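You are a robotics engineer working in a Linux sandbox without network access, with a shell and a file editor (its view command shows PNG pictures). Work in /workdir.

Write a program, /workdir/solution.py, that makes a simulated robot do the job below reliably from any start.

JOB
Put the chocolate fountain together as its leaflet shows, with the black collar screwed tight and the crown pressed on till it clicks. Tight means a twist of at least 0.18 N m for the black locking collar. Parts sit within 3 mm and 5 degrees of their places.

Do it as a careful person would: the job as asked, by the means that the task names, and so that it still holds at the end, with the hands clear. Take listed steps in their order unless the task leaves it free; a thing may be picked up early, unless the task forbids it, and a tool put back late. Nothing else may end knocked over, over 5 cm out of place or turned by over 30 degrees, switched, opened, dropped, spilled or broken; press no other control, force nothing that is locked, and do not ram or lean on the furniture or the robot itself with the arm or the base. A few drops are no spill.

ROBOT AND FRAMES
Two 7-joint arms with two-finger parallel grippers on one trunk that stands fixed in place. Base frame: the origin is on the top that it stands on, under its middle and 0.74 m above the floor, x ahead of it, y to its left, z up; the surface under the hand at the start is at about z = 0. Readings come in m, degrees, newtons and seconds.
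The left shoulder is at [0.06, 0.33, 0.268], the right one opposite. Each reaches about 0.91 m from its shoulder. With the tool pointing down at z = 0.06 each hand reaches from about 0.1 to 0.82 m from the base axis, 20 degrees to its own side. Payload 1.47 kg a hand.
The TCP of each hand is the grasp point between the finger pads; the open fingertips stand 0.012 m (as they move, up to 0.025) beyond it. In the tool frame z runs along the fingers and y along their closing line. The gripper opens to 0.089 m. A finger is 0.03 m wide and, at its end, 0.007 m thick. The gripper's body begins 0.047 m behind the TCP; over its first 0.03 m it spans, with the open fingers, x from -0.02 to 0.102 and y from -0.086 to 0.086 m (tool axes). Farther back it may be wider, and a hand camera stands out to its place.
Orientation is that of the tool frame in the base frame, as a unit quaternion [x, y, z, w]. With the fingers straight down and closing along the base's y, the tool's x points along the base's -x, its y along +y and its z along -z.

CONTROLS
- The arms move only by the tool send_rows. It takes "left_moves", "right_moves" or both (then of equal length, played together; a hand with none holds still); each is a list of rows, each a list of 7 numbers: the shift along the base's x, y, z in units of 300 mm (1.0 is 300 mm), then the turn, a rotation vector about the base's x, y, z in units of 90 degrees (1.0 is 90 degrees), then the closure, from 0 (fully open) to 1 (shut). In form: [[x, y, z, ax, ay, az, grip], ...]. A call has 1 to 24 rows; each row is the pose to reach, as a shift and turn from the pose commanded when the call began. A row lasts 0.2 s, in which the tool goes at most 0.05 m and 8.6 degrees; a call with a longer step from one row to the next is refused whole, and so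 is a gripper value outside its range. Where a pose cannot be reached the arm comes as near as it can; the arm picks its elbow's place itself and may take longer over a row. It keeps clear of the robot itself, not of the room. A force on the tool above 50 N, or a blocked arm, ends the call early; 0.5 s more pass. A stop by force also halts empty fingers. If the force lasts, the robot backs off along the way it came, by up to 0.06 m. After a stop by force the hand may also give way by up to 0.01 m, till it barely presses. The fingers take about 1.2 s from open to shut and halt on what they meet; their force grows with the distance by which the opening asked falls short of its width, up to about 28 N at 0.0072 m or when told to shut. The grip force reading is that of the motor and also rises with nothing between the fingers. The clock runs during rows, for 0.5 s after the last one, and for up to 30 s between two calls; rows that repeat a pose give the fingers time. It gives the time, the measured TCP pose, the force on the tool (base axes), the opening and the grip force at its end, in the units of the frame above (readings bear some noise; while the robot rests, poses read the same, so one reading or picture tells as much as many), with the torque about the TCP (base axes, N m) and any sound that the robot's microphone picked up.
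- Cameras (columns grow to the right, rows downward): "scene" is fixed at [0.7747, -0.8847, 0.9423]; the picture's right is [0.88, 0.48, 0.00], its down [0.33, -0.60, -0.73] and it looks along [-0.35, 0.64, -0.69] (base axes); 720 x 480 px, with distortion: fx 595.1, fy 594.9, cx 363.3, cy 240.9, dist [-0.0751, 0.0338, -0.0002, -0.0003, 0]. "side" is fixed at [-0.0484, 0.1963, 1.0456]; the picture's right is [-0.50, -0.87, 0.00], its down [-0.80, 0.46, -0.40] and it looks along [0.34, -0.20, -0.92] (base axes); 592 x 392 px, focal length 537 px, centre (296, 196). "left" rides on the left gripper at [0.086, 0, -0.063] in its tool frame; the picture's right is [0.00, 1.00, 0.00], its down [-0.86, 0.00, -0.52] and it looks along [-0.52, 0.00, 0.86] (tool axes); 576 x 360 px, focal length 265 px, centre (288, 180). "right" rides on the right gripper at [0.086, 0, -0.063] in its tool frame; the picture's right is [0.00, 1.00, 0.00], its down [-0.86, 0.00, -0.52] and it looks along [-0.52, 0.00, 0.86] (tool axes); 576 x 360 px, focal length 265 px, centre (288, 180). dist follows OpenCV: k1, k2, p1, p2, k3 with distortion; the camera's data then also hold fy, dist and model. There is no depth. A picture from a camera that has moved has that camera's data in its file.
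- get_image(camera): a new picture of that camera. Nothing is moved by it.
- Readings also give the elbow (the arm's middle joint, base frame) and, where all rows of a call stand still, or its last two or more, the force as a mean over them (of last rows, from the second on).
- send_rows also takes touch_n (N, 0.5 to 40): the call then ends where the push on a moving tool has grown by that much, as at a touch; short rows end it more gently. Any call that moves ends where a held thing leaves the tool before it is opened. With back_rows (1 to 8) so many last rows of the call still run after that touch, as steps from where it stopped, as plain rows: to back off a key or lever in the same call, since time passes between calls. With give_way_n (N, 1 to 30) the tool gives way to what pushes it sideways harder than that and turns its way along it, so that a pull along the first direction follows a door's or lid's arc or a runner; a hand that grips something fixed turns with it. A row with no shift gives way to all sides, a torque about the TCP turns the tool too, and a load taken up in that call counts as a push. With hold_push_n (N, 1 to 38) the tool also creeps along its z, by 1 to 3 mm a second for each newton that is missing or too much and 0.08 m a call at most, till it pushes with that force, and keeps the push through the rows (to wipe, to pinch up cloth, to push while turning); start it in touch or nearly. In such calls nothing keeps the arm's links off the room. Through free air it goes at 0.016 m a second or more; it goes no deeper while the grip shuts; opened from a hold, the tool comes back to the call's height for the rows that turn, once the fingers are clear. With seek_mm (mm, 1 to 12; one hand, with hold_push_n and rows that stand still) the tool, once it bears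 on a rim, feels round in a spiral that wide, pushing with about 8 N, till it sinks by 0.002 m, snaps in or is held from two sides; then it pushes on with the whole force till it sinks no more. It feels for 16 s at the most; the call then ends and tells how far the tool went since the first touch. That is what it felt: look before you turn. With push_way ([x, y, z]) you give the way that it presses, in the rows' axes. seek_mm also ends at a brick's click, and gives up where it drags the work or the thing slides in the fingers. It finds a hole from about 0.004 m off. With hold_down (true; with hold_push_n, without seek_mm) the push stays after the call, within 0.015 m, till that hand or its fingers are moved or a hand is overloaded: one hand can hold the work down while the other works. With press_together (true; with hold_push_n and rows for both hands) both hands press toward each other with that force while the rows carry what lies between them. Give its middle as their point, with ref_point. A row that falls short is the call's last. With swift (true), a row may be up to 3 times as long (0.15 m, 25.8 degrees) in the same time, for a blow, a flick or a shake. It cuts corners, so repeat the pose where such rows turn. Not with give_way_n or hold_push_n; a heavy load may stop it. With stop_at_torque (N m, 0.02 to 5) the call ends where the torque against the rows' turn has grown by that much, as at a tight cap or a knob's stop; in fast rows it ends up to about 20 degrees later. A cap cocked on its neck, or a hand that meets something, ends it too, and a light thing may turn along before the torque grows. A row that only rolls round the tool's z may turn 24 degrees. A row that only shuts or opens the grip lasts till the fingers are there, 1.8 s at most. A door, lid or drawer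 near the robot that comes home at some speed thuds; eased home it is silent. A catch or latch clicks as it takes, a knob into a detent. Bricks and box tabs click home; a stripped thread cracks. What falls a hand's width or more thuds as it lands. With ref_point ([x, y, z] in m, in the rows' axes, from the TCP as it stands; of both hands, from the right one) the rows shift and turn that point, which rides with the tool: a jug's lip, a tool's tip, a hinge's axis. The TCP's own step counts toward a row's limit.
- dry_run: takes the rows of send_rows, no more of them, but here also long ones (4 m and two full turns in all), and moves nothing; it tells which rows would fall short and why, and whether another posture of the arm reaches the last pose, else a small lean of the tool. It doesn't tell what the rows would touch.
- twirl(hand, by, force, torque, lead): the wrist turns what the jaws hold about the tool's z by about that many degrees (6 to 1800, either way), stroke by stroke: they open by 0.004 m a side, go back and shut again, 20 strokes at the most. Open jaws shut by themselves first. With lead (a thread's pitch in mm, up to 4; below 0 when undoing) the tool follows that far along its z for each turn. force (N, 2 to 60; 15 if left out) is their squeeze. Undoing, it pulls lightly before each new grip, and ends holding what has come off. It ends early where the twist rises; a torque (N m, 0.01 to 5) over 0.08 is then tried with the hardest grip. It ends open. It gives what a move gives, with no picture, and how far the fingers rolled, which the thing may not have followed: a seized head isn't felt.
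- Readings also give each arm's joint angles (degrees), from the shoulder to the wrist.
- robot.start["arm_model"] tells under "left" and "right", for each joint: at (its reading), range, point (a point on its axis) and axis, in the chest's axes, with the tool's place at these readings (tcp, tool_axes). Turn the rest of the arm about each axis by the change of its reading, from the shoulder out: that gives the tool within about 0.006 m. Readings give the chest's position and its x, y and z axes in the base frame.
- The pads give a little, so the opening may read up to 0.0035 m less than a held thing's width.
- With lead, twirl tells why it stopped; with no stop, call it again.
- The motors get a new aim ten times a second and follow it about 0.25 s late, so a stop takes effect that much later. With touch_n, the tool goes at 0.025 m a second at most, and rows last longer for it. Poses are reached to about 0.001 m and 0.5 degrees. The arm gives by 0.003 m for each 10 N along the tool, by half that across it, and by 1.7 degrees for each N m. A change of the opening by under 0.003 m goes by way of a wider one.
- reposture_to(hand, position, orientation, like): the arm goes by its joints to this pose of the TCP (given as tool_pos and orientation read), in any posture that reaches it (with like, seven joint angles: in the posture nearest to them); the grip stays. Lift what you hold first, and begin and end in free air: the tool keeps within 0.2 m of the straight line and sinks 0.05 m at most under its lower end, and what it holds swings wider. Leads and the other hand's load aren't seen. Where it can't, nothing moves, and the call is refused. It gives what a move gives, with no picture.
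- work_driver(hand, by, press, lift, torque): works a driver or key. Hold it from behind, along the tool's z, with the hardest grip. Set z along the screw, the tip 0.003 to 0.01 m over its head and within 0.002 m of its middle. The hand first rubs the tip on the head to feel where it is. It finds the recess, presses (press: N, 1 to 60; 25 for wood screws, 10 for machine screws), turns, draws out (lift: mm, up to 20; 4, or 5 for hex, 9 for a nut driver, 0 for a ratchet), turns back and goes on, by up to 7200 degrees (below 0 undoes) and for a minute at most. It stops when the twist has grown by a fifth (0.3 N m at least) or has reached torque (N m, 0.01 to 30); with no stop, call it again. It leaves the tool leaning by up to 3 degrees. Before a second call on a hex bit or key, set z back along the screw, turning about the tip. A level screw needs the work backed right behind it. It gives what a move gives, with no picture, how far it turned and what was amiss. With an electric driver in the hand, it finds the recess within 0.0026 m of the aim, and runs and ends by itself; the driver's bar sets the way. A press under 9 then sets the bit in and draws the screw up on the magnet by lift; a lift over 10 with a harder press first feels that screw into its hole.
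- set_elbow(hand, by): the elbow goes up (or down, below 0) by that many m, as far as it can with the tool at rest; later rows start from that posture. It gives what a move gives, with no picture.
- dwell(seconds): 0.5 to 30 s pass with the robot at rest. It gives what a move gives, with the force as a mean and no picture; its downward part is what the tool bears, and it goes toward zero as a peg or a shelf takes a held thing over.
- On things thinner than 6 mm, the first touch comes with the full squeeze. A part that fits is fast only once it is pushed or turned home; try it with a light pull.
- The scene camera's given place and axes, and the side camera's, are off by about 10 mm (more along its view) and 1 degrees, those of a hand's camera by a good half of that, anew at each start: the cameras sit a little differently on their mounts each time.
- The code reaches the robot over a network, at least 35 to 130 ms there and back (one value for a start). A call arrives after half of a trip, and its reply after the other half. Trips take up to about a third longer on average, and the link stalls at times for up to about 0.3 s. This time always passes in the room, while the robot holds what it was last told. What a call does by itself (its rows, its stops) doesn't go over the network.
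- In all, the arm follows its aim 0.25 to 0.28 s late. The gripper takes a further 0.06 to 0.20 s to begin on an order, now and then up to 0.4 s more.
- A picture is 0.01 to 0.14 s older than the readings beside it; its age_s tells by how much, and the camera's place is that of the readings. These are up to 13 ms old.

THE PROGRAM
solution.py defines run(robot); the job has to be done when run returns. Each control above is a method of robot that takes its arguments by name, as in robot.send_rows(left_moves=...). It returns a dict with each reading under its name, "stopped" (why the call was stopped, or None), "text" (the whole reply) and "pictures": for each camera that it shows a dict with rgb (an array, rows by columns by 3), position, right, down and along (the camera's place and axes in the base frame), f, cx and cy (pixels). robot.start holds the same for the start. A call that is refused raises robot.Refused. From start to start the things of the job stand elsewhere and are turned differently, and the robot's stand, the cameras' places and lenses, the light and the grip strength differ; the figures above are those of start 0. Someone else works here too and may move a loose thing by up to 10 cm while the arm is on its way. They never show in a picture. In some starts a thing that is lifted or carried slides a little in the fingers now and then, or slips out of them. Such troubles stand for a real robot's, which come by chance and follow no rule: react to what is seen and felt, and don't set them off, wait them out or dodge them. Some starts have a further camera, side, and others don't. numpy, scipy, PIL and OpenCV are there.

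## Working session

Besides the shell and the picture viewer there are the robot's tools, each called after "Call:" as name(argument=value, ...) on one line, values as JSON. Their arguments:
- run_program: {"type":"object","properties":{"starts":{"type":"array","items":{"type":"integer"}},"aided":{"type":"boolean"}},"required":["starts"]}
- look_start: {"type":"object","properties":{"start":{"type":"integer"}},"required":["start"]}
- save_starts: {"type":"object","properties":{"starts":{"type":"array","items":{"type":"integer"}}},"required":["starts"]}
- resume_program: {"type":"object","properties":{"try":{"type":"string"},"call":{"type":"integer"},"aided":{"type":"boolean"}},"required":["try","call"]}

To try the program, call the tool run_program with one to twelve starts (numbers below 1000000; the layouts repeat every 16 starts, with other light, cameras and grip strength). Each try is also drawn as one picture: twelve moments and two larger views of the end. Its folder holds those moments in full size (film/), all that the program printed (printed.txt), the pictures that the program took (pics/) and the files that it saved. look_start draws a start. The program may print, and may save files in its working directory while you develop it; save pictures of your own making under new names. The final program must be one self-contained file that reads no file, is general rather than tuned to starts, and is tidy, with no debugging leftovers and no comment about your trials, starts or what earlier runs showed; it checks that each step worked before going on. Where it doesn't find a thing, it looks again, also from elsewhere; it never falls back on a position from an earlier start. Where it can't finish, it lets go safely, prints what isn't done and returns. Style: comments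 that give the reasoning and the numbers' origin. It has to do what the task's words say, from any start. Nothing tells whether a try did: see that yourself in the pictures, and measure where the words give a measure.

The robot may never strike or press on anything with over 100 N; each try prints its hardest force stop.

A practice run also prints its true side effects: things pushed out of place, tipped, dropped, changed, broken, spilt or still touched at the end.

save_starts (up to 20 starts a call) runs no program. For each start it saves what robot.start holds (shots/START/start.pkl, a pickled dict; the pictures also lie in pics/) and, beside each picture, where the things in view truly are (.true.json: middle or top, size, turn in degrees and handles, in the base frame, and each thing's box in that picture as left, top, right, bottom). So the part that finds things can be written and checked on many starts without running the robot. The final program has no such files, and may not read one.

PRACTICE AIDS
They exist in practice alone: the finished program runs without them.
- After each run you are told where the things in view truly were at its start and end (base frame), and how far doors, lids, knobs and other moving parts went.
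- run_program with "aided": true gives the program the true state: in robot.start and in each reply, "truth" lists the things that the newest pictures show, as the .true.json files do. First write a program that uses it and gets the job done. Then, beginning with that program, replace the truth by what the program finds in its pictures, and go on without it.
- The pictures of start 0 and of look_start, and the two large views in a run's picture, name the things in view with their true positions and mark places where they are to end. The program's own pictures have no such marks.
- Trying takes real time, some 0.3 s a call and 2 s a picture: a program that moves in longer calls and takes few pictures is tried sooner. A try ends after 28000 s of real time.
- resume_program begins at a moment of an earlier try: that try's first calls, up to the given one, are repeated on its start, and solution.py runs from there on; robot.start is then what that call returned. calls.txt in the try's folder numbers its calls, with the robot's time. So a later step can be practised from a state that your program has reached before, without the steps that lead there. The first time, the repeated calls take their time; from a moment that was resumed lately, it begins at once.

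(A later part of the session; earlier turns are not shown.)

```bash
cd /workdir && cut -c1-200 $(ls -d runs/*_start0 | tail -1)/log.txt | tail -n +14; tail -1  $(ls -d runs/*_start3 | tail -1)/log.txt
```

```text
 101  159    chose right cost 121 lean 0 width 41.8 open 57.8 q [ 53.  23.  12. 122.  -9.  35.  12.] goal [385.1   2.1  84. ] cpu 2
 109  168    confirm ring #12 True m 0.76 views 4 at [270.2 126.5  18.4] tilt 0.7 ERR [ 0.2 -0.5 -0.6] dt 1
 114  172    . 50 send_rows right {'touch_n': 5} p [270.5 126.7  39.3] F [1.1 0.1 0.8] T [-2. -1.  1.] gap 58.1   
 115  174    gripped gap 42.0 F [0.3 0.5 0.6]
 122  186    carried gap 42.0 q [ 41.   2.   4. 124.  -0.  53.  16.] F [-0.2 -0.9  0. ]
 122  190    held ring #13 a 0.70 slide [-1.3 -0.  -1. ] [-0.9  0.5  0. ] at [382.4   1.3 148.5] tilt 1.1 ERR [-0.6 -0.7 -0.5] dt 0
 128  197    . 58 send_rows right {'touch_n': 4} p [385.9   3.5 130. ] F [-0.6 -0.5  0. ] T [ 2. -2. -1.] gap 42.0  stopped in row 9 (right hand): the force on the tool changed by as muc 
 128  197    lowered short 22.2
 132  205    . 59 send_rows right {'hold_push_n': 8, 'seek_mm': 5, 'push_way': [0, 0, -1]} p [385.3   1.3 108.4] F [ 0.3 -0.4  1.4] T [-2. -6. -1.] gap 42.0 {'the right tool went since the first touch
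 135  211    confirm base #14 True m 0.48 views 4 at [385.6   1.9  68.5] tilt 0.0 ERR [ 0.6 -0.1 -0.5] dt 0
 135  212    confirm ring #14 True m 0.61 views 1 at [385.3   0.8  86.4] tilt 1.4 ERR [ 0.3 -0.2 -0.6] dt 1
 135  212  mount basin
 142  218    chose left cost 47 lean 32 width 7.0 open 23.0 q [  38.   35.   -6.  101.  -11.   73. -112.] goal [385.6   1.9  90. ] cpu 1
 148  226    confirm basin #15 True m 0.69 views 4 at [429.6 202.3  25.3] tilt 0.0 ERR [-0.4  0.3 -0.7] dt 0
 154  229    . 69 send_rows left {'touch_n': 5} p [474.2 128.6  43.9] F [ 0.1 -1.   0.6] T [-3. -1.  0.] gap 22.9   
 156  232    gripped gap 5.0 F [ 0.   0.1 -0.6]
 162  242    carried gap 5.0 q [ 45.  50.  12.  51. -13. 111. -97.] F [ 0.4  0.1 -2.1]
 162  245    held basin #16 a 0.56 slide [-2.2  0.6 -0.3] [-0.2 -0.  -0. ] at [389.3   4.  161.8] tilt 0.5 ERR [ 0.3  1.  -2.2] dt -0
 168  256    . 77 send_rows left {'touch_n': 4} p [427.3 -74.7 122.4] F [ 0.4 -2.4  2. ] T [1. 2. 5.] gap 5.0  stopped in row 12 (left hand): the force on the tool changed by as muc 
 168  256    lowered short -2.1
 171  262    confirm base #17 False m 0.28 views 4 at [385.6   1.9  68.5] tilt 0.0 ERR [ 0.6 -0.1 -0.5] dt 0
 171  262    confirm basin #17 True m 0.65 views 1 at [384.6   2.1 104.7] tilt 0.3 ERR [-0.4  1.1 -2.3] dt 0
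 171  262  mount collar
 176  270    chose right cost 112 lean 0 width 35.2 open 51.2 q [  40.   20.   37.  134.  -50.   37. -108.] goal [384.6   2.1  99. ] cpu 3
 188  286    confirm collar #18 True m 0.57 views 4 at [195.   91.8  12.2] tilt 17.5 ERR [ 0.  -0.2  0.2] dt 0
 192  290    . 90 send_rows right {'touch_n': 5} p [189.4  92.   31.7] F [ 0.3  0.1 -0.7] T [ 1. -3. -1.] gap 50.9   
 194  292    gripped gap 35.9 F [-0.3 -0.4  1.5]
 201  304    carried gap 35.3 q [  19.    3.   28.  123.   -2.   54. -117.] F [0.1 0.8 0.2]
 201  306    held collar #19 a 0.73 slide [-0.2  0.   1.4] [ 0.6  0.5 -0. ] at [385.4   2.7 149.8] tilt 0.9 ERR [ 1.4 -0.3 -0.2] dt -0
 206  312    . 98 send_rows right {'touch_n': 4} p [383.6   2.9 135.6] F [0.3 0.2 0.1] T [ 1. -2.  3.] gap 35.3  stopped in row 9 (right hand): the force on the tool changed by as muc 
 206  312    lowered short 8.2
 209  319    . 99 send_rows right {'hold_push_n': 8, 'seek_mm': 5, 'push_way': [0, 0, -1]} p [385.1   1.7 126.9] F [1.1 0.3 1. ] T [-3.  0.  1.] gap 35.3 {'the right tool went since the first touch': 
 212  325    confirm basin #20 True m 0.64 views 2 at [385.4   1.4 105.8] tilt 0.2 ERR [ 0.4  0.4 -1.2] dt 0
 212  325    confirm collar #20 True m 0.63 views 1 at [384.6   2.3 107.1] tilt 0.7 ERR [-0.4  0.3  1.1] dt 1
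 212  325    tighten
 221  333      . 107 reposture_to left {} p [384.1   2.1 187.4] F [ 0.3 -0.3  0.2] T [ 1.  0. -3.] gap 23.1   [-28.   0.  28.   0.  -1.  -0.   0.]
 223  336      confirm collar #21 True m 0.57 views 2 at [385.1   2.1 106.6] tilt 0.7 ERR [0.1 0.1 0.6] dt 1
 227  339      . 111 send_rows left {'touch_n': 5} p [384.9   2.2 128.7] F [ 0.1 -0.7 -0.4] T [ 1. -1. -1.] gap 50.8   
 282  428      . 113 twirl left {'by': 720, 'force': 15, 'torque': 0.25, 'lead': 2.0} p [385.    2.  126.1] F [ 0.7  0.9 -1.1] T [ 1. -2.  1.] gap 53.6 {'fingers rolled': 720.0, 'strokes': 6}  
 321  492      . 115 twirl left {'by': 720, 'force': 15, 'torque': 0.25, 'lead': 2.0} p [384.5   2.5 123.5] F [-0.5  0.5 -0.4] T [ 1. -2.  0.] gap 53.1 {'fingers rolled': 366.0, 'strokes': 5} the twis
 326  505      MOVED collar [0.385, 0.002, 0.106] -> [0.385, 0.002, 0.1] tilt 0
 326  506      confirm basin #22 True m 0.71 views 3 at [384.4   1.7 105.1] tilt 0.2 ERR [-0.6  0.7 -0.9] dt 0
 326  506      confirm collar #22 True m 0.57 views 1 at [385.1   2.3 100.3] tilt 0.8 ERR [0.1 0.3 0.3] dt 1
 326  506  mount auger
 333  514    chose left cost 48 lean 0 width 24.0 open 40.0 q [ 13.  18.  54. 121. -20.  49. 108.] goal [384.4   1.7 109. ] cpu 2
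 340  525    confirm auger #23 True m 0.42 views 4 at [ 274.9 -108.    73. ] tilt 0.0 ERR [-0.1 -0.   0. ] dt 0
 344  530    . 128 send_rows left {'touch_n': 5} p [ 275.2 -108.7  121.8] F [ 0.4 -0.7 -0.1] T [0. 1. 2.] gap 40.4   
 346  533    gripped gap 23.1 F [ 0.2  0.  -0.2]
 353  545    carried gap 23.1 q [ -7.  -4.  51. 114.   3.  68. 103.] F [ 0.4 -0.5 -0.1]
 353  547    held auger #24 a 0.57 slide [ 0.3 -0.3  0.1] [ 0.3 -0.9 -0. ] at [386.3   1.  210.1] tilt 0.8 ERR [-0.7  1.  -0.9] dt 1
 357  554    . 136 send_rows left {'touch_n': 4} p [384.    0.3 222.4] F [-0.3  0.   1.4] T [3. 0. 0.] gap 23.1  stopped in row 8 (left hand): the force on the tool changed by as much 
 357  554    lowered short -0.4
 360  561    confirm basin #25 True m 0.64 views 4 at [384.2   1.7 105. ] tilt 0.2 ERR [-0.8  0.7 -1. ] dt 0
 360  561    confirm auger #25 False m 0.41 views 0 at [384.4   1.7 173. ] tilt 0.0 ERR [-0.6 -0.3  0. ] dt 0
 360  561    inspect auger
 363  567      confirm auger #26 False m 0.41 views 0 at [384.4   1.7 173. ] tilt 0.0 ERR [-0.6 -0.3  0. ] dt 0
 369  575      confirm auger #27 True m 0.51 views 1 at [384.3  -0.4 176.7] tilt 0.7 ERR [-0.7 -2.4  3.7] dt 1
 372  581    chose left cost 28 lean 0 width 24.0 open 40.0 q [ 35.  -1.  11. 118.  -0.  63.  16.] goal [384.2   1.7 109. ] cpu 2
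 379  591    confirm auger #28 True m 0.56 views 2 at [383.9   2.9 171.8] tilt 0.1 ERR [-1.1  0.9 -1.2] dt 0
 383  595    . 152 send_rows left {'touch_n': 5} p [382.9   2.9 221.9] F [ 0.2 -0.6 -0.6] T [-2. -4. -1.] gap 39.3   
 385  598    gripped gap 22.6 F [ 0.7  0.4 -0.1]
 388  605    carried gap 22.6 q [ 29.  -3.  16. 115.   1.  68.  -0.] F [ 0.1 -0.1 -0.4]
 388  607    held auger #29 a 0.51 slide [ 1. -0.  1.] [-0.   0.2  0. ] at [384.1   0.8 207.6] tilt 0.1 ERR [-0.9  0.8 -1.4] dt 0
 393  616    . 158 send_rows left {'touch_n': 4} p [383.9   2.6 222. ] F [0.7 0.1 1. ] T [ 0.  0. -7.] gap 22.6  stopped in row 8 (left hand): the force on the tool changed by as much 
 393  616    lowered short -1.8
 396  621    confirm basin #30 True m 0.66 views 4 at [384.1   1.7 105.1] tilt 0.2 ERR [-0.9  0.7 -0.9] dt 0
 396  622    confirm auger #30 True m 0.56 views 1 at [382.9  -4.6 165.8] tilt 2.4 ERR [-2.1 -6.6 -7.2] dt 2
 396  622    inspect auger
 403  632      confirm auger #31 False m 0.22 views 1 at [382.9  -4.6 165.8] tilt 2.4 ERR [-2.1 -6.6 -7.2] dt 2
 408  639      confirm auger #32 True m 0.43 views 2 at [384.3   2.  172.2] tilt 0.1 ERR [-0.7 -0.  -0.8] dt 0
 408  639  mount tower
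 412  646    chose left cost 196 lean 75 width 41.6 open 57.6 q [ 61.  22.  33. 129. -45.  45. -48.] goal [384.1   1.7  93. ] cpu 3
 424  664    confirm tower #33 True m 0.57 views 4 at [  75.5 -117.5   19.4] tilt 94.0 ERR [ 0.5  0.5 -1.6] dt 0
 428  669    . 177 send_rows left {'touch_n': 5} p [  80.5 -117.3   31.9] F [ 0.4  0.5 -1. ] T [ 1. -4.  0.] gap 57.3   
 430  672    gripped gap 40.9 F [-0.3  0.2 -0.6]
 445  704    carried gap 40.9 q [ 96.  49. -48.  69. -29. 120. 115.] F [ 0.1  0.8 -1.3]
 445  707    held tower #34 a 0.45 slide [-0.5 -0.  -0.6] [-0.   0.  -0.2] at [383.2   0.8 328.1] tilt 0.1 ERR [-0.8  0.8 -0.9] dt -1
 453  718    . 188 send_rows left {'touch_n': 4} p [382.  -10.1 199.7] F [ 0.5  0.3 -0.8] T [ 1. -1.  0.] gap 40.9   
 456  724    . 189 send_rows left {'touch_n': 4} p [382.   -9.9 161.9] F [-0.1  0.9  0.2] T [2. 1. 1.] gap 40.9  stopped in row 9 (left hand): the force on the tool changed by as much 
 456  724    lowered short -0.9
 458  731    confirm basin #35 True m 0.55 views 4 at [384.    1.8 104.9] tilt 0.2 ERR [-1.   0.8 -1.1] dt 0
 458  731    confirm tower #35 True m 0.56 views 1 at [384.9   2.1 166.1] tilt 0.8 ERR [-0.1  1.1 -1.9] dt 1
 458  731  mount large tier
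 468  741    chose right cost 106 lean 55 width 50.6 open 66.6 q [ -31.   27.   30.  129.   47.   58. -144.] goal [384.9   2.1 122.5] cpu 2
 475  750    confirm large tier #36 True m 0.62 views 4 at [ 450.4 -173.4   24.5] tilt 0.0 ERR [ 0.4 -0.4 -0.5] dt 0
 480  753    . 202 send_rows right {'touch_n': 5} p [ 453.  -180.5   53.8] F [ 0.3 -0.4 -0.1] T [4. 1. 0.] gap 66.8   
 481  756    gripped gap 50.4 F [-0.2 -0.4 -0.1]
 491  771    carried gap 50.4 q [ -47.   26.   80.  108.   28.   80. -109.] F [ 0.2  0.4 -1.7]
 491  774    held large tier #37 a 0.71 slide [ 1.  -0.1 -0.8] [0.  1.4 0. ] at [385.    0.8 279. ] tilt 1.2 ERR [-0.  -0.2  1. ] dt 1
 498  786    . 211 send_rows right {'touch_n': 4} p [390.8  -2.2 205.4] F [ 0.3 -0.8 -1.1] T [-3. -4.  2.] gap 50.4  stopped in row 21 (right hand): the force on the tool changed by as mu 
 498  786    lowered short 38.6
 503  805    . 212 send_rows right {'hold_push_n': 8, 'seek_mm': 5, 'push_way': [0, 0, -1]} p [390.4  -1.7 167.2] F [ 0.3 -0.5  0.1] T [5. 1. 2.] gap 50.4 {'the right tool went since the first touch':
 506  813    confirm tower #38 True m 0.54 views 2 at [384.9   1.8 167.9] tilt 0.5 ERR [-0.1 -1.2 -0.1] dt 1
 506  813    confirm large tier #38 True m 0.54 views 1 at [384.8   3.4 140.8] tilt 0.9 ERR [-0.2  0.4  2.8] dt 1
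 506  813    inspect large tier
 513  824      confirm large tier #39 True m 0.67 views 2 at [384.4   3.3 140.3] tilt 0.8 ERR [-0.6  0.3  2.3] dt 1
 513  824  mount medium tier
 516  829    chose right cost 109 lean 35 width 45.4 open 61.4 q [ -29.   23.   20.  120.   13.   68. -152.] goal [384.9   1.8 161.5] cpu 2
 521  838    confirm medium tier #40 True m 0.62 views 4 at [ 445.4 -326.2   24. ] tilt 0.0 ERR [ 0.4 -0.2  0. ] dt 0
 525  842    . 225 send_rows right {'touch_n': 5} p [ 446.1 -328.3   56.7] F [-0.5  0.2  0.1] T [-1.  1. -1.] gap 61.7   
 527  845    gripped gap 46.0 F [-1.3 -1.2 -0.2]
 536  859    carried gap 46.0 q [  -5.   11.   39.   97.   25.   91. -119.] F [-0.1 -0.3 -1.9]
 536  862    held medium tier #41 a 0.80 slide [ 0.2 -0.1  0.9] [ 0.1 -0.4  0. ] at [384.4   2.3 276.4] tilt 0.3 ERR [0.4 0.3 0.4] dt 0
 544  873    . 233 send_rows right {'touch_n': 4} p [387.9   1.3 210.1] F [ 0.3 -0.6  0.9] T [ 1. -2.  0.] gap 46.0  stopped in row 21 (right hand): the force on the tool changed by as mu 
 544  873    lowered short 1.1
 547  881    confirm tower #42 True m 0.61 views 3 at [385.4   2.2 167.4] tilt 0.2 ERR [ 0.4 -0.8 -0.6] dt 0
 547  882    confirm medium tier #42 True m 0.49 views 1 at [383.6   4.9 168.8] tilt 2.9 ERR [-1.4  2.9 -8.2] dt 3
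 547  882    inspect medium tier
 555  892      confirm medium tier #43 True m 0.57 views 2 at [384.1   2.9 179.1] tilt 0.3 ERR [-0.9  0.9  2.1] dt 0
 555  892  mount small tier
 560  899    chose left cost 141 lean 0 width 40.4 open 56.4 q [71. 57. -3. 60.  3. 64. 68.] goal [385.4   2.2 199. ] cpu 3
 568  907    confirm small tier #44 True m 0.66 views 4 at [ 300.2 -312.9   23. ] tilt 0.0 ERR [0.2 0.1 0. ] dt 0
 572  910    . 246 send_rows left {'touch_n': 5} p [ 299.4 -313.1   50.8] F [0.1 1.1 0.1] T [ 0.  2. -3.] gap 56.3   
 574  913    gripped gap 40.7 F [0.5 1.2 0.1]
 582  927    carried gap 40.7 q [ 65.  -4. -20. 109.  -1.  75.  76.] F [ 0.1  0.3 -0.4]
 582  930    held small tier #45 a 0.71 slide [-0.7  0.1  2.3] [-0.4 -0.6  0. ] at [385.3   3.2 270.7] tilt 0.7 ERR [-0.7  0.2 -1.3] dt 1
 586  937    . 254 send_rows left {'touch_n': 4} p [386.4   0.5 272.8] F [-0.8  0.3  0.6] T [ 1.  1. -2.] gap 40.7  stopped in row 8 (left hand): the force on the tool changed by as much 
 586  937    lowered short 29.3
 603  993    . 255 send_rows left {'hold_push_n': 8, 'seek_mm': 5, 'push_way': [0, 0, -1]} p [384.8  -4.7 272.4] F [0.2 1.3 6.5] T [18.  1. -2.] gap 41.2 {'the left tool went since the first touch': [
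 604  996    . 256 send_rows left {'touch_n': 4} p [383.2  -4.8 272. ] F [-0.4  1.4 -0.6] T [-1.  1. -5.] gap 41.2  stopped in row 3 (left hand): the force on the tool changed by as much 
 606 1000    held small tier #46 a 0.73 slide [-0.7 -0.3  1.5] [ 2.  -0.7 -0. ] at [381.3  -4.5 275.1] tilt 2.2 ERR [-0.7 -0.5 -1.9] dt -1
 610 1006    . 260 send_rows left {'touch_n': 4} p [386.3   2.2 271.4] F [-0.6  0.5  0.3] T [4. 3. 2.] gap 41.2  stopped in row 8 (left hand): the force on the tool changed by as much 
 610 1006    lowered short 28.8
 615 1022    . 261 send_rows left {'hold_push_n': 8, 'seek_mm': 5, 'push_way': [0, 0, -1]} p [384.7   3.5 239.6] F [-0.5  0.   0.2] T [-3. -3.  4.] gap 41.2 {'the left tool went since the first touch'
 618 1029    confirm tower #47 True m 0.64 views 4 at [386.2   1.5 167.4] tilt 1.5 ERR [ 1.2 -0.5 -0.6] dt 2
 618 1029    confirm small tier #47 True m 0.59 views 1 at [384.7   3.4 212.1] tilt 2.2 ERR [-0.3  0.4  0.1] dt 2
 618 1029  mount crown
 625 1036    chose right cost 134 lean 20 width 53.8 open 69.8 q [ 70.  57.   4.  66.  20.  49. -76.] goal [386.2   1.5 231. ] cpu 2
 631 1043    confirm crown #48 True m 0.63 views 4 at [231.5 367.5  21. ] tilt 0.0 ERR [ 0.5 -0.5 -0. ] dt 0
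 636 1046    . 272 send_rows right {'touch_n': 5} p [228.9 369.3  40.2] F [ 1.4 -1.2  0.3] T [ 2. -2. -3.] gap 70.0   
 638 1050    gripped gap 53.3 F [-0.8 -0.6  0. ]
 647 1063    carried gap 52.4 q [  40.   10.   -1.   94.   12.   92. -142.] F [-0.8 -0.6  0.3]
 647 1064    held crown #49 a 0.74 slide [-1.3  0.   0.3] [-0.4 -2.6 -0.2] at [385.7   0.3 269.5] tilt 2.6 ERR [ 0.7  0.3 -1.5] dt 2
 651 1070    . 281 send_rows right {'touch_n': 4} p [384.4   3.8 262.7] F [-0.3  1.1  0.8] T [ 17. -12.   3.] gap 52.4 {'heard': 'snap'} stopped in row 7 (right hand): the force on the tool changed by
 651 1070    lowered short -0.7
 651 1070    press right
 653 1076      . 283 send_rows right {} p [384.8   3.  263. ] F [-0.8  0.5  6.2] T [17. -9.  1.] gap 52.4   
 654 1080      . 284 send_rows right {} p [384.9   3.3 263. ] F [-1.1  0.4  6.2] T [11. -2.  3.] gap 52.4   
 656 1083      . 285 send_rows right {} p [384.7   3.4 262.9] F [-1.6 -0.8 12.1] T [ 4. -3.  0.] gap 52.4   
 657 1086      . 286 send_rows right {} p [384.7   3.4 262.9] F [-2.5 -0.2 12.3] T [ 5. -3.  3.] gap 52.4   
 658 1090      . 287 send_rows right {} p [385.2   3.1 262.9] F [-1.8 -1.7 16.6] T [3. 3. 1.] gap 52.4   
 659 1093      . 288 send_rows right {} p [385.4   3.8 262.9] F [-2.1 -1.3 17.6] T [ 5.  6. -2.] gap 51.9   
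 660 1096      . 289 send_rows right {} p [385.7   3.5 262.8] F [-3.   0.3 20.5] T [ 5. -1. -1.] gap 51.9   
 661 1100      . 290 send_rows right {} p [386.2   3.5 262.7] F [-2.8 -1.1 22. ] T [4. 2. 2.] gap 51.9   
 663 1104      . 291 send_rows right {} p [386.4   4.5 260.2] F [-2.5 -1.1 22.3] T [5. 3. 0.] gap 51.9   
 666 1111    confirm tower #50 True m 0.71 views 4 at [386.6  -1.3 163.2] tilt 1.8 ERR [ 2.6 -3.3 -4.8] dt 2
 666 1111    confirm crown #50 True m 0.63 views 1 at [384.9   1.2 242.2] tilt 0.6 ERR [ 0.9 -0.8 -0.8] dt 1
 666 1111    inspect crown
 674 1122      confirm crown #51 True m 0.50 views 2 at [382.9   1.5 240.7] tilt 1.9 ERR [-1.1 -0.5 -2.3] dt 2
 676 1126    chose left cost 82 lean 0 width 53.8 open 69.8 q [ 29.  -2.  16. 114.   2.  69.  44.] goal [386.6  -1.3 231. ] cpu 2
 682 1135    confirm crown #52 True m 0.48 views 3 at [382.9   1.7 240.9] tilt 0.6 ERR [-1.1 -0.3 -2.1] dt 1
 688 1140    . 304 send_rows left {'touch_n': 5} p [383.5   0.2 256.9] F [-0.1 -0.5  0.1] T [-1.  3.  2.] gap 70.0   
 689 1143    gripped gap 51.6 F [0.2 0.2 1. ]
 692 1151    carried gap 51.6 q [ 30.  -2.  16. 110.   1.  72.   0.] F [-0.1  0.1 -3.8]
 692 1153    MOVED tower [0.384, 0.002, 0.168] -> [0.387, -0.001, 0.195] tilt 1
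 692 1153    MOVED large tier [0.384, 0.002, 0.138] -> [0.387, 0.0, 0.166] tilt 1
 692 1153    MOVED medium tier [0.384, 0.002, 0.177] -> [0.387, -0.001, 0.205] tilt 0
 692 1153    MOVED small tier [0.384, 0.001, 0.212] -> [0.387, -0.001, 0.24] tilt 1
 692 1153    held crown #53 a 0.69 slide [ 2.  -0.3 -2.6] [ 0.4 -1.5 -0. ] at [388.   -2.2 270.2] tilt 1.5 ERR [ 1.  -1.2  0.2] dt 1
 696 1162    . 310 send_rows left {'touch_n': 4} p [384.4  -0.8 257.3] F [ 0.3  0.4 -2.6] T [-3.  3.  2.] gap 51.6  stopped in row 6 (left hand): the force on the tool changed by as much 
 696 1162    lowered short 0.1
 696 1162    press left
 700 1171      . 313 send_rows left {} p [384.7  -1.2 257.3] F [-0.5  2.3  8.4] T [ 6. 11. -1.] gap 51.6   
 701 1175      . 314 send_rows left {} p [385.3  -1.4 257.2] F [-1.7  2.6  9. ] T [ 8. 10. -1.] gap 51.6   
 702 1178      . 315 send_rows left {} p [385.8  -1.6 257.2] F [-1.6  1.1 11.9] T [ 2.  7. -1.] gap 51.6   
 703 1182      . 316 send_rows left {} p [385.8  -2.1 257. ] F [-1.5  2.  12.2] T [6. 6. 0.] gap 51.6   
 704 1185      . 317 send_rows left {} p [386.2  -1.8 256.9] F [-2.4  2.5 15.8] T [-3. 10.  1.] gap 51.6   
 706 1188      . 318 send_rows left {} p [386.2  -2.1 256.9] F [-2.4  2.8 16.1] T [-2.  6. -7.] gap 51.6   
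 707 1192      . 319 send_rows left {} p [386.3  -2.2 257.3] F [-1.2  2.  17.5] T [4. 3. 0.] gap 51.6   
 708 1195      . 320 send_rows left {} p [387.3  -2.2 256.8] F [-1.6  3.1 18.4] T [-1. -3.  0.] gap 51.6   
 712 1202    MOVED tower [0.387, -0.001, 0.195] -> [0.385, 0.001, 0.168] tilt 0
 712 1202    MOVED large tier [0.387, 0.0, 0.166] -> [0.385, 0.001, 0.138] tilt 0
 712 1202    MOVED medium tier [0.387, -0.001, 0.205] -> [0.385, 0.001, 0.177] tilt 0
 712 1202    MOVED small tier [0.387, -0.001, 0.24] -> [0.385, 0.001, 0.212] tilt 0
 712 1202    confirm tower #54 True m 0.68 views 4 at [381.8   5.5 163.7] tilt 1.8 ERR [-3.2  4.5 -4.3] dt 2
 712 1202    confirm crown #54 True m 0.54 views 1 at [383.5   1.9 241. ] tilt 1.3 ERR [-1.5  0.9 -2. ] dt 1
 712 1202    inspect crown
 714 1207      confirm crown #55 True m 0.52 views 2 at [383.9   1.7 241.3] tilt 0.8 ERR [-1.1  0.7 -1.7] dt 1
 719 1215    chose right cost 81 lean 0 width 53.8 open 69.8 q [ -12.   -4.   56.  115.    5.   68. -108.] goal [381.8   5.5 231. ] cpu 2
 726 1223    confirm crown #56 False m 0.27 views 2 at [383.9   1.7 241.3] tilt 0.8 ERR [-1.1  0.7 -1.7] dt 1
 726 1223    TROUBLE in pick the crown is not where it was
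 726 1223    recover
 726 1223    find crown
 742 1245      inspect crown
 750 1256        confirm crown #59 True m 0.50 views 3 at [447.2  22.2 112.6] tilt 87.9 ERR [  62.2   21.2 -130.4] dt 88
 754 1294    TROUBLE in choose neither arm can take the crown from where it lies
 754 1294    recover
 754 1294    find crown
 795 1333      inspect crown
 804 1344        confirm crown #62 False m 0.05 views 2 at [410.9 -62.9 116.2] tilt 89.1 ERR [  25.9  -63.9 -126.8] dt 89
 812 1353        confirm crown #63 False m 0.24 views 2 at [410.9 -62.9 116.2] tilt 89.1 ERR [  25.9  -63.9 -126.8] dt 89
 812 1353      inspect crown
 816 1358        confirm crown #64 False m 0.35 views 2 at [448.4 -32.7 123.3] tilt 88.3 ERR [  63.4  -33.7 -119.7] dt 88
 824 1367        confirm crown #65 False m 0.24 views 2 at [448.4 -32.7 123.3] tilt 88.3 ERR [  63.4  -33.7 -119.7] dt 88
 848 1393      . 379 reposture_to right {} p [368.1  -3.8 271.8] F [ 1.6 -0.9  9. ] T [-16. -35.  -1.] gap 71.2   [-1. -0.  1. -0. -0.  0.  1.]
 868 1430      inspect crown
 882 1446        confirm crown #72 True m 0.45 views 4 at [384.4 -65.9 115.8] tilt 86.6 ERR [  -0.6  -66.9 -127.2] dt 87
 887 1481    TROUBLE in choose neither arm can take the crown from where it lies
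 887 1481    recover
 887 1481    find crown
 923 1538      inspect crown
 930 1550        confirm crown #75 False m 0.21 views 2 at [431.9 -54.5 119. ] tilt 92.5 ERR [  46.9  -55.5 -124. ] dt 93
 937 1561        confirm crown #76 False m 0.20 views 2 at [431.9 -54.5 119. ] tilt 92.5 ERR [  46.9  -55.5 -124. ] dt 93
 937 1561      inspect crown
 941 1570        confirm crown #77 True m 0.46 views 3 at [443.4 -49.2 117.8] tilt 91.4 ERR [  58.4  -50.2 -125.2] dt 91
 946 1611    TROUBLE in choose neither arm can take the crown from where it lies
 946 1611    recover
 946 1611    find crown
 986 1672      inspect crown
 994 1686        confirm crown #80 False m 0.03 views 2 at [446.1 -37.  120.2] tilt 89.1 ERR [  61.1  -38.  -122.8] dt 89
1000 1698        confirm crown #81 False m 0.24 views 2 at [446.1 -37.  120.2] tilt 89.1 ERR [  61.1  -38.  -122.8] dt 89
1000 1698      inspect crown
1005 1709        confirm crown #82 False m 0.10 views 2 at [424.8 -64.1 120. ] tilt 87.4 ERR [  39.8  -65.1 -123. ] dt 87
1011 1720        confirm crown #83 False m 0.19 views 2 at [424.8 -64.1 120. ] tilt 87.4 ERR [  39.8  -65.1 -123. ] dt 87
1024 1746      . 444 reposture_to right {} p [368.8  -3.5 271.4] F [ 2.6 -0.7  8.8] T [-13. -36.   3.] gap 71.7   [-1. -0.  1. -0. -0. -0.  0.]
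1024 1749  Traceback (most recent call last):
  File "solution.py", line 1755, in run
    try: _run(robot)
         ~~~~^^^^^^^
  File "solution.py", line 1661, in run
    job.assemble()
    ~~~~~~~~~~~~^^
  File "solution.py", line 1653, in assemble
    self.mount(name)
    ~~~~~~~~~~^^^^^^
  File "solution.py", line 1719, in g
    try: r=f(self,*a,**k)
           ~^^^^^^^^^^^^^
  File "solution.py", line 1635, in mount
    self.scout.find(name, self.seat(name))
    ~~~~~~~~~~~~~~~^^^^^^^^^^^^^^^^^^^^^^^
  File "solution.py", line 1719, in g
    try: r=f(self,*a,**k)
           ~^^^^^^^^^^^^^
  File "solution.py", line 1258, in find
    views.append(self.look(*look, unlike=views[-1:]))
                 ~~~~~~~~~^^^^^^^^^^^^^^^^^^^^^^^^^^
  File "solution.py", line 1157, in look
    return self.picture(arm)
           ~~~~~~~~~~~~^^^^^
  File "solution.py", line 1723, in g
    if after: after(self,r,time.process_time()-t,*a,**k)
              ~~~~~^^^^^^^^^^^^^^^^^^^^^^^^^^^^^^^^^^^^^
  File "solution.py", line 1727, in _pic
    if len(SHOTS)>85 or CTX['trouble']>5: raise RuntimeError('dev limit')
                                          ^^^^^^^^^^^^^^^^^^^^^^^^^^^^^^^
RuntimeError: dev limit

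1024 1749  END calls 445 pics 86 cpu 288
 180  302  END calls 74 pics 16 cpu 54
```

```bash
cd /workdir; ls; ls src dev runs; wc -l src/*; cat dev/mk.sh; cat dev/hooks.py
```

```text
dev
pics
runs
shots
solution.py
src
start0
dev:
cal0.py
cal1.py
carve.py
carve2.py
colours.pkl
d1.py
d10.py
d2.py
d3.py
d4.py
d5.py
d6.py
d7.py
d8.py
d9.py
e2.py
e3.py
fake.py
fk0.py
hooks.py
kin.py
kin0.py
kinlib.py
lay.py
lib0.py
m0.png
m1.png
m2.png
m3.png
meas.py
mk.sh
mont.py
mounts.pkl
par.sh
plan0.py
pr.sh
r0.py
r1.py
r2.py
r3.py
sheet.py
sum.py
t1.py
t2.py
t3.py
t4.py
util.py
v.png
wall.py
x0.py
x1.py
x2.py
x3.py
x4.py
x5.py
x6.py
x7.py
x8.py
x9.py

runs:
002_start0
003_start0
004_start0
005_start0
006_start0
007_start0
008_start0
009_start0
010_start0
011_start0
012_start0
013_start0
014_start0
015_start0
015_start1
015_start10
015_start11
015_start2
015_start3
015_start4
015_start5
015_start6
015_start7
015_start8
015_start9
016_start0
017_start0
018_start0
018_start3

src:
a_head.py
b_arm.py
c_shape.py
d_vision.py
e_room.py
f_moves.py
g_scout.py
h_job.py
  104 src/a_head.py
  159 src/b_arm.py
  128 src/c_shape.py
  352 src/d_vision.py
   76 src/e_room.py
  278 src/f_moves.py
  189 src/g_scout.py
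  377 src/h_job.py
 1663 total
#!/bin/bash
# mk.sh letters files...
cd /workdir; L=$1; shift
(for ((i=0;i<${#L};i++)); do cat src/${L:$i:1}_*.py; done; cat "$@" </dev/null) > solution.py
python3 -c "import solution"


# ---- development hooks: log to files, never steer
import pickle, traceback, os
np.set_printoptions(precision=1, suppress=True, linewidth=200)
NAMES={'black locking collar':'collar','brown crown cup':'crown','chocolate fountain base':'base','cream auger':'auger','large steel tier':'large tier','medium steel tier':'medium tier','small steel tier':'small tier','red sealing ring':'ring','steel chocolate basin':'basin','stepped steel tower':'tower','teal fountain board':'board','chocolate fountain leaflet':'leaflet'}
TR={};SHOTS=[];LOGF=[];CTX={'clock':0,'n':0,'depth':0,'job':None,'cpu':time.process_time(),'t0':time.time(),'trouble':0}
def note(*a):
    if not LOGF: LOGF.append(open('log.txt','w'))
    print('%4.0f %4.0f'%(CTX['clock'],time.time()-CTX['t0']),'  '*CTX['depth'],*a,file=LOGF[0],flush=True)
def err(name,pose):
    t=TR.get(name)
    if pose is None: return 'none'+(' true %s t%s'%(t['centre'],t['tilt']) if t else '')
    m=pose.to_world(SHAPES[name].middle);s='at %s tilt %.1f'%(m*1000,angle_between(pose.axis,UP))
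    if t:
        c=np.array(t['centre'])
        if name=='base': c=c+.005*np.array([np.cos(np.radians(t['yaw']+90)),np.sin(np.radians(t['yaw']+90)),0])
        s+=' ERR %s dt %.0f'%((m-c)*1000,angle_between(pose.axis,UP)-t['tilt'])+(' (old)' if t['n']!=CTX['pic'] else '')
    return s
_call=Link.call
def _logged(self,control,**k):
    CTX['n']+=1;before=self.reply;raw=getattr(self.robot,control);got={}
    class R:
        Refused=self.robot.Refused
        def __getattr__(s,n):
            def f(**kk): got['r']=raw(**kk);return got['r']
            return f
    robot,self.robot=self.robot,R()
    try: return _call(self,control,**k)
    finally:
        self.robot=robot;r=got.get('r')
        if r is None: note('REFUSED',control)
        else:
            CTX['clock']=r.get('clock',CTX['clock'])
            if r.get('truth'):
                CTX['pic']=CTX['n'];t=r['truth'];t=t['things'] if isinstance(t,dict) else t
                if control=='get_image':
                    for x in t:
                        n=NAMES.get(x['name'],x['name']);o=TR.get(n);job=CTX['job']
                        if o and job and n in job.room.parts and o.get('free') and np.linalg.norm(np.subtract(o['centre'],x['centre']))>.004: note('MOVED',n,o['centre'],'->',x['centre'],'tilt',x['tilt'])
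                        TR[n]=dict(x,n=CTX['n'],free=job and n in job.room.parts)
            extra={a:b for a,b in r.items() if not a.startswith(('stopped in','left_','right_','chest','left joints','right joints')) and a not in('pictures','text','truth','clock','stopped','arm_model')}
            h=k.get('hand') or ('left' if 'left_moves' in k else 'right')
            opts={a:b for a,b in k.items() if a not in('left_moves','right_moves','hand','position','orientation','like','camera')}
            if control!='get_image':
                q=np.array(r[h+'_joint angles']);F=np.array(r[h+'_wrist_force'])
                if extra or r['stopped'] or opts or np.abs(F).max()>6 or os.environ.get('ALL') or ('like' in k and np.abs(q-k['like']).max()>20):
                    note('.',CTX['n'],control,h,opts,'p',np.array(r[h+'_tool_pos'])*1000,'F',F,'T',np.array(r[h+'_wrist_torque'])*100,'gap %.1f'%(r[h+'_finger_gap']*1000),extra or '',(r['stopped'] or '')[:70],np.round(q-k['like']) if 'like' in k else '')
Link.call=_logged
def wrap(cls,meth,after=None,show=True):
    f=getattr(cls,meth)
    def g(self,*a,**k):
        names=[x if isinstance(x,str) else x.hand for x in a if isinstance(x,(str,Arm))]
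        if show: note(meth,*names);CTX['depth']+=1
        t=time.process_time()
        try: r=f(self,*a,**k)
        except Trouble as e: note('TROUBLE in',meth,e);CTX['trouble']+=3*(meth=='find');raise
        finally:
            if show: CTX['depth']-=1
        if after: after(self,r,time.process_time()-t,*a,**k)
        return r
    setattr(cls,meth,g)
def _pic(s,v,t,arm):
    if len(SHOTS)>85 or CTX['trouble']>5: raise RuntimeError('dev limit')
    P=lambda p:(p.p,p.R)
    SHOTS.append(dict(n=CTX['n'],clock=CTX['clock'],hand=v.hand,gap=v.gap,balls=np.float32(v.robot_balls),png=cv2.imencode('.png',v.rgb)[1],stated=P(v.stated),f=v.focal,c=v.centre,
        mounts={h:P(m) for h,m in s.mounts.items()},truth=dict(TR),parts={n:P(p) for n,p in s.room.parts.items()},board=s.room.board,held=arm.held,in_hand=P(arm.in_hand) if arm.held else None,q=arm.q,qo=arm.other.q));v.number=len(SHOTS)-1
wrap(Scout,'picture',_pic,False)
def _survey(s,r,t):
    note('cpu %.0f'%t,'mounts',[(m.p*1000,Rotation.from_matrix(m.R).as_rotvec()*1000) for m in s.mounts.values()])
    for n,p in s.room.parts.items(): note('  ',n,err(n,p))
wrap(Scout,'survey',_survey);wrap(Scout,'inspect');wrap(Scout,'find')
wrap(Scout,'confirm',lambda s,r,t,name,view,hidden_by=():note('confirm',name,'#%d'%view.number,r,'m %.2f'%match([view],name,s.room.parts[name],s.room.without(name)),'views',len(s.seen[name]),err(name,s.room.parts[name])),False)
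def _held(s,v,t,arm):
    p=v.tool*arm.in_hand;g=CTX['job'].grip.pose;nom=v.tool*g.inverse();m=SHAPES[arm.held].middle
    note('held',arm.held,'#%d'%v.number,'a %.2f'%agreement([v],arm.held,p,s.room.without(arm.held))[0],'slide',(p.to_world(m)-nom.to_world(m))@v.tool.R*1000,np.degrees(np.cross(nom.axis,p.axis)@v.tool.R),err(arm.held,p))
wrap(Scout,'measure_held',_held,False)
def _choose(s,r,t,name):
    goal,(arm,plan,option,grip)=r
    note('chose',arm.hand,'cost %.0f'%plan.cost,'lean %.0f'%angle_between(grip.pose.axis,-UP),'width %.1f open %.1f'%(grip.width*1000,grip.opening*1000),'q',np.round(plan.posture),'goal',goal.pose.p*1000,'cpu %.0f'%t)
wrap(Job,'choose',_choose,False)
wrap(Job,'pick',lambda s,r,t,arm,*a:note('gripped gap %.1f'%(arm.gap*1000),'F',arm.reading('wrist_force')),False)
wrap(Job,'carry',lambda s,r,t,arm,*a:note('carried gap %.1f'%(arm.gap*1000),'q',np.round(arm.q),'F',arm.reading('wrist_force')),False)
wrap(Job,'lower',lambda s,r,t,*a:note('lowered short %.1f'%(r*1000)),False)
for _m in ('mount','tighten','press'): wrap(Job,_m)
wrap(Job,'recover',lambda s,r,t:CTX.update(trouble=CTX['trouble']+1))
_run=run
def run(robot):
    init=Job.__init__
    def i(s,r): init(s,r);CTX['job']=s
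    Job.__init__=i
    try: _run(robot)
    except Exception: note(traceback.format_exc());print('CRASH')
    note('END calls',CTX['n'],'pics',len(SHOTS),'cpu %.0f'%(time.process_time()-CTX['cpu']))
    pickle.dump(SHOTS,open('shots.pkl','wb'))
```

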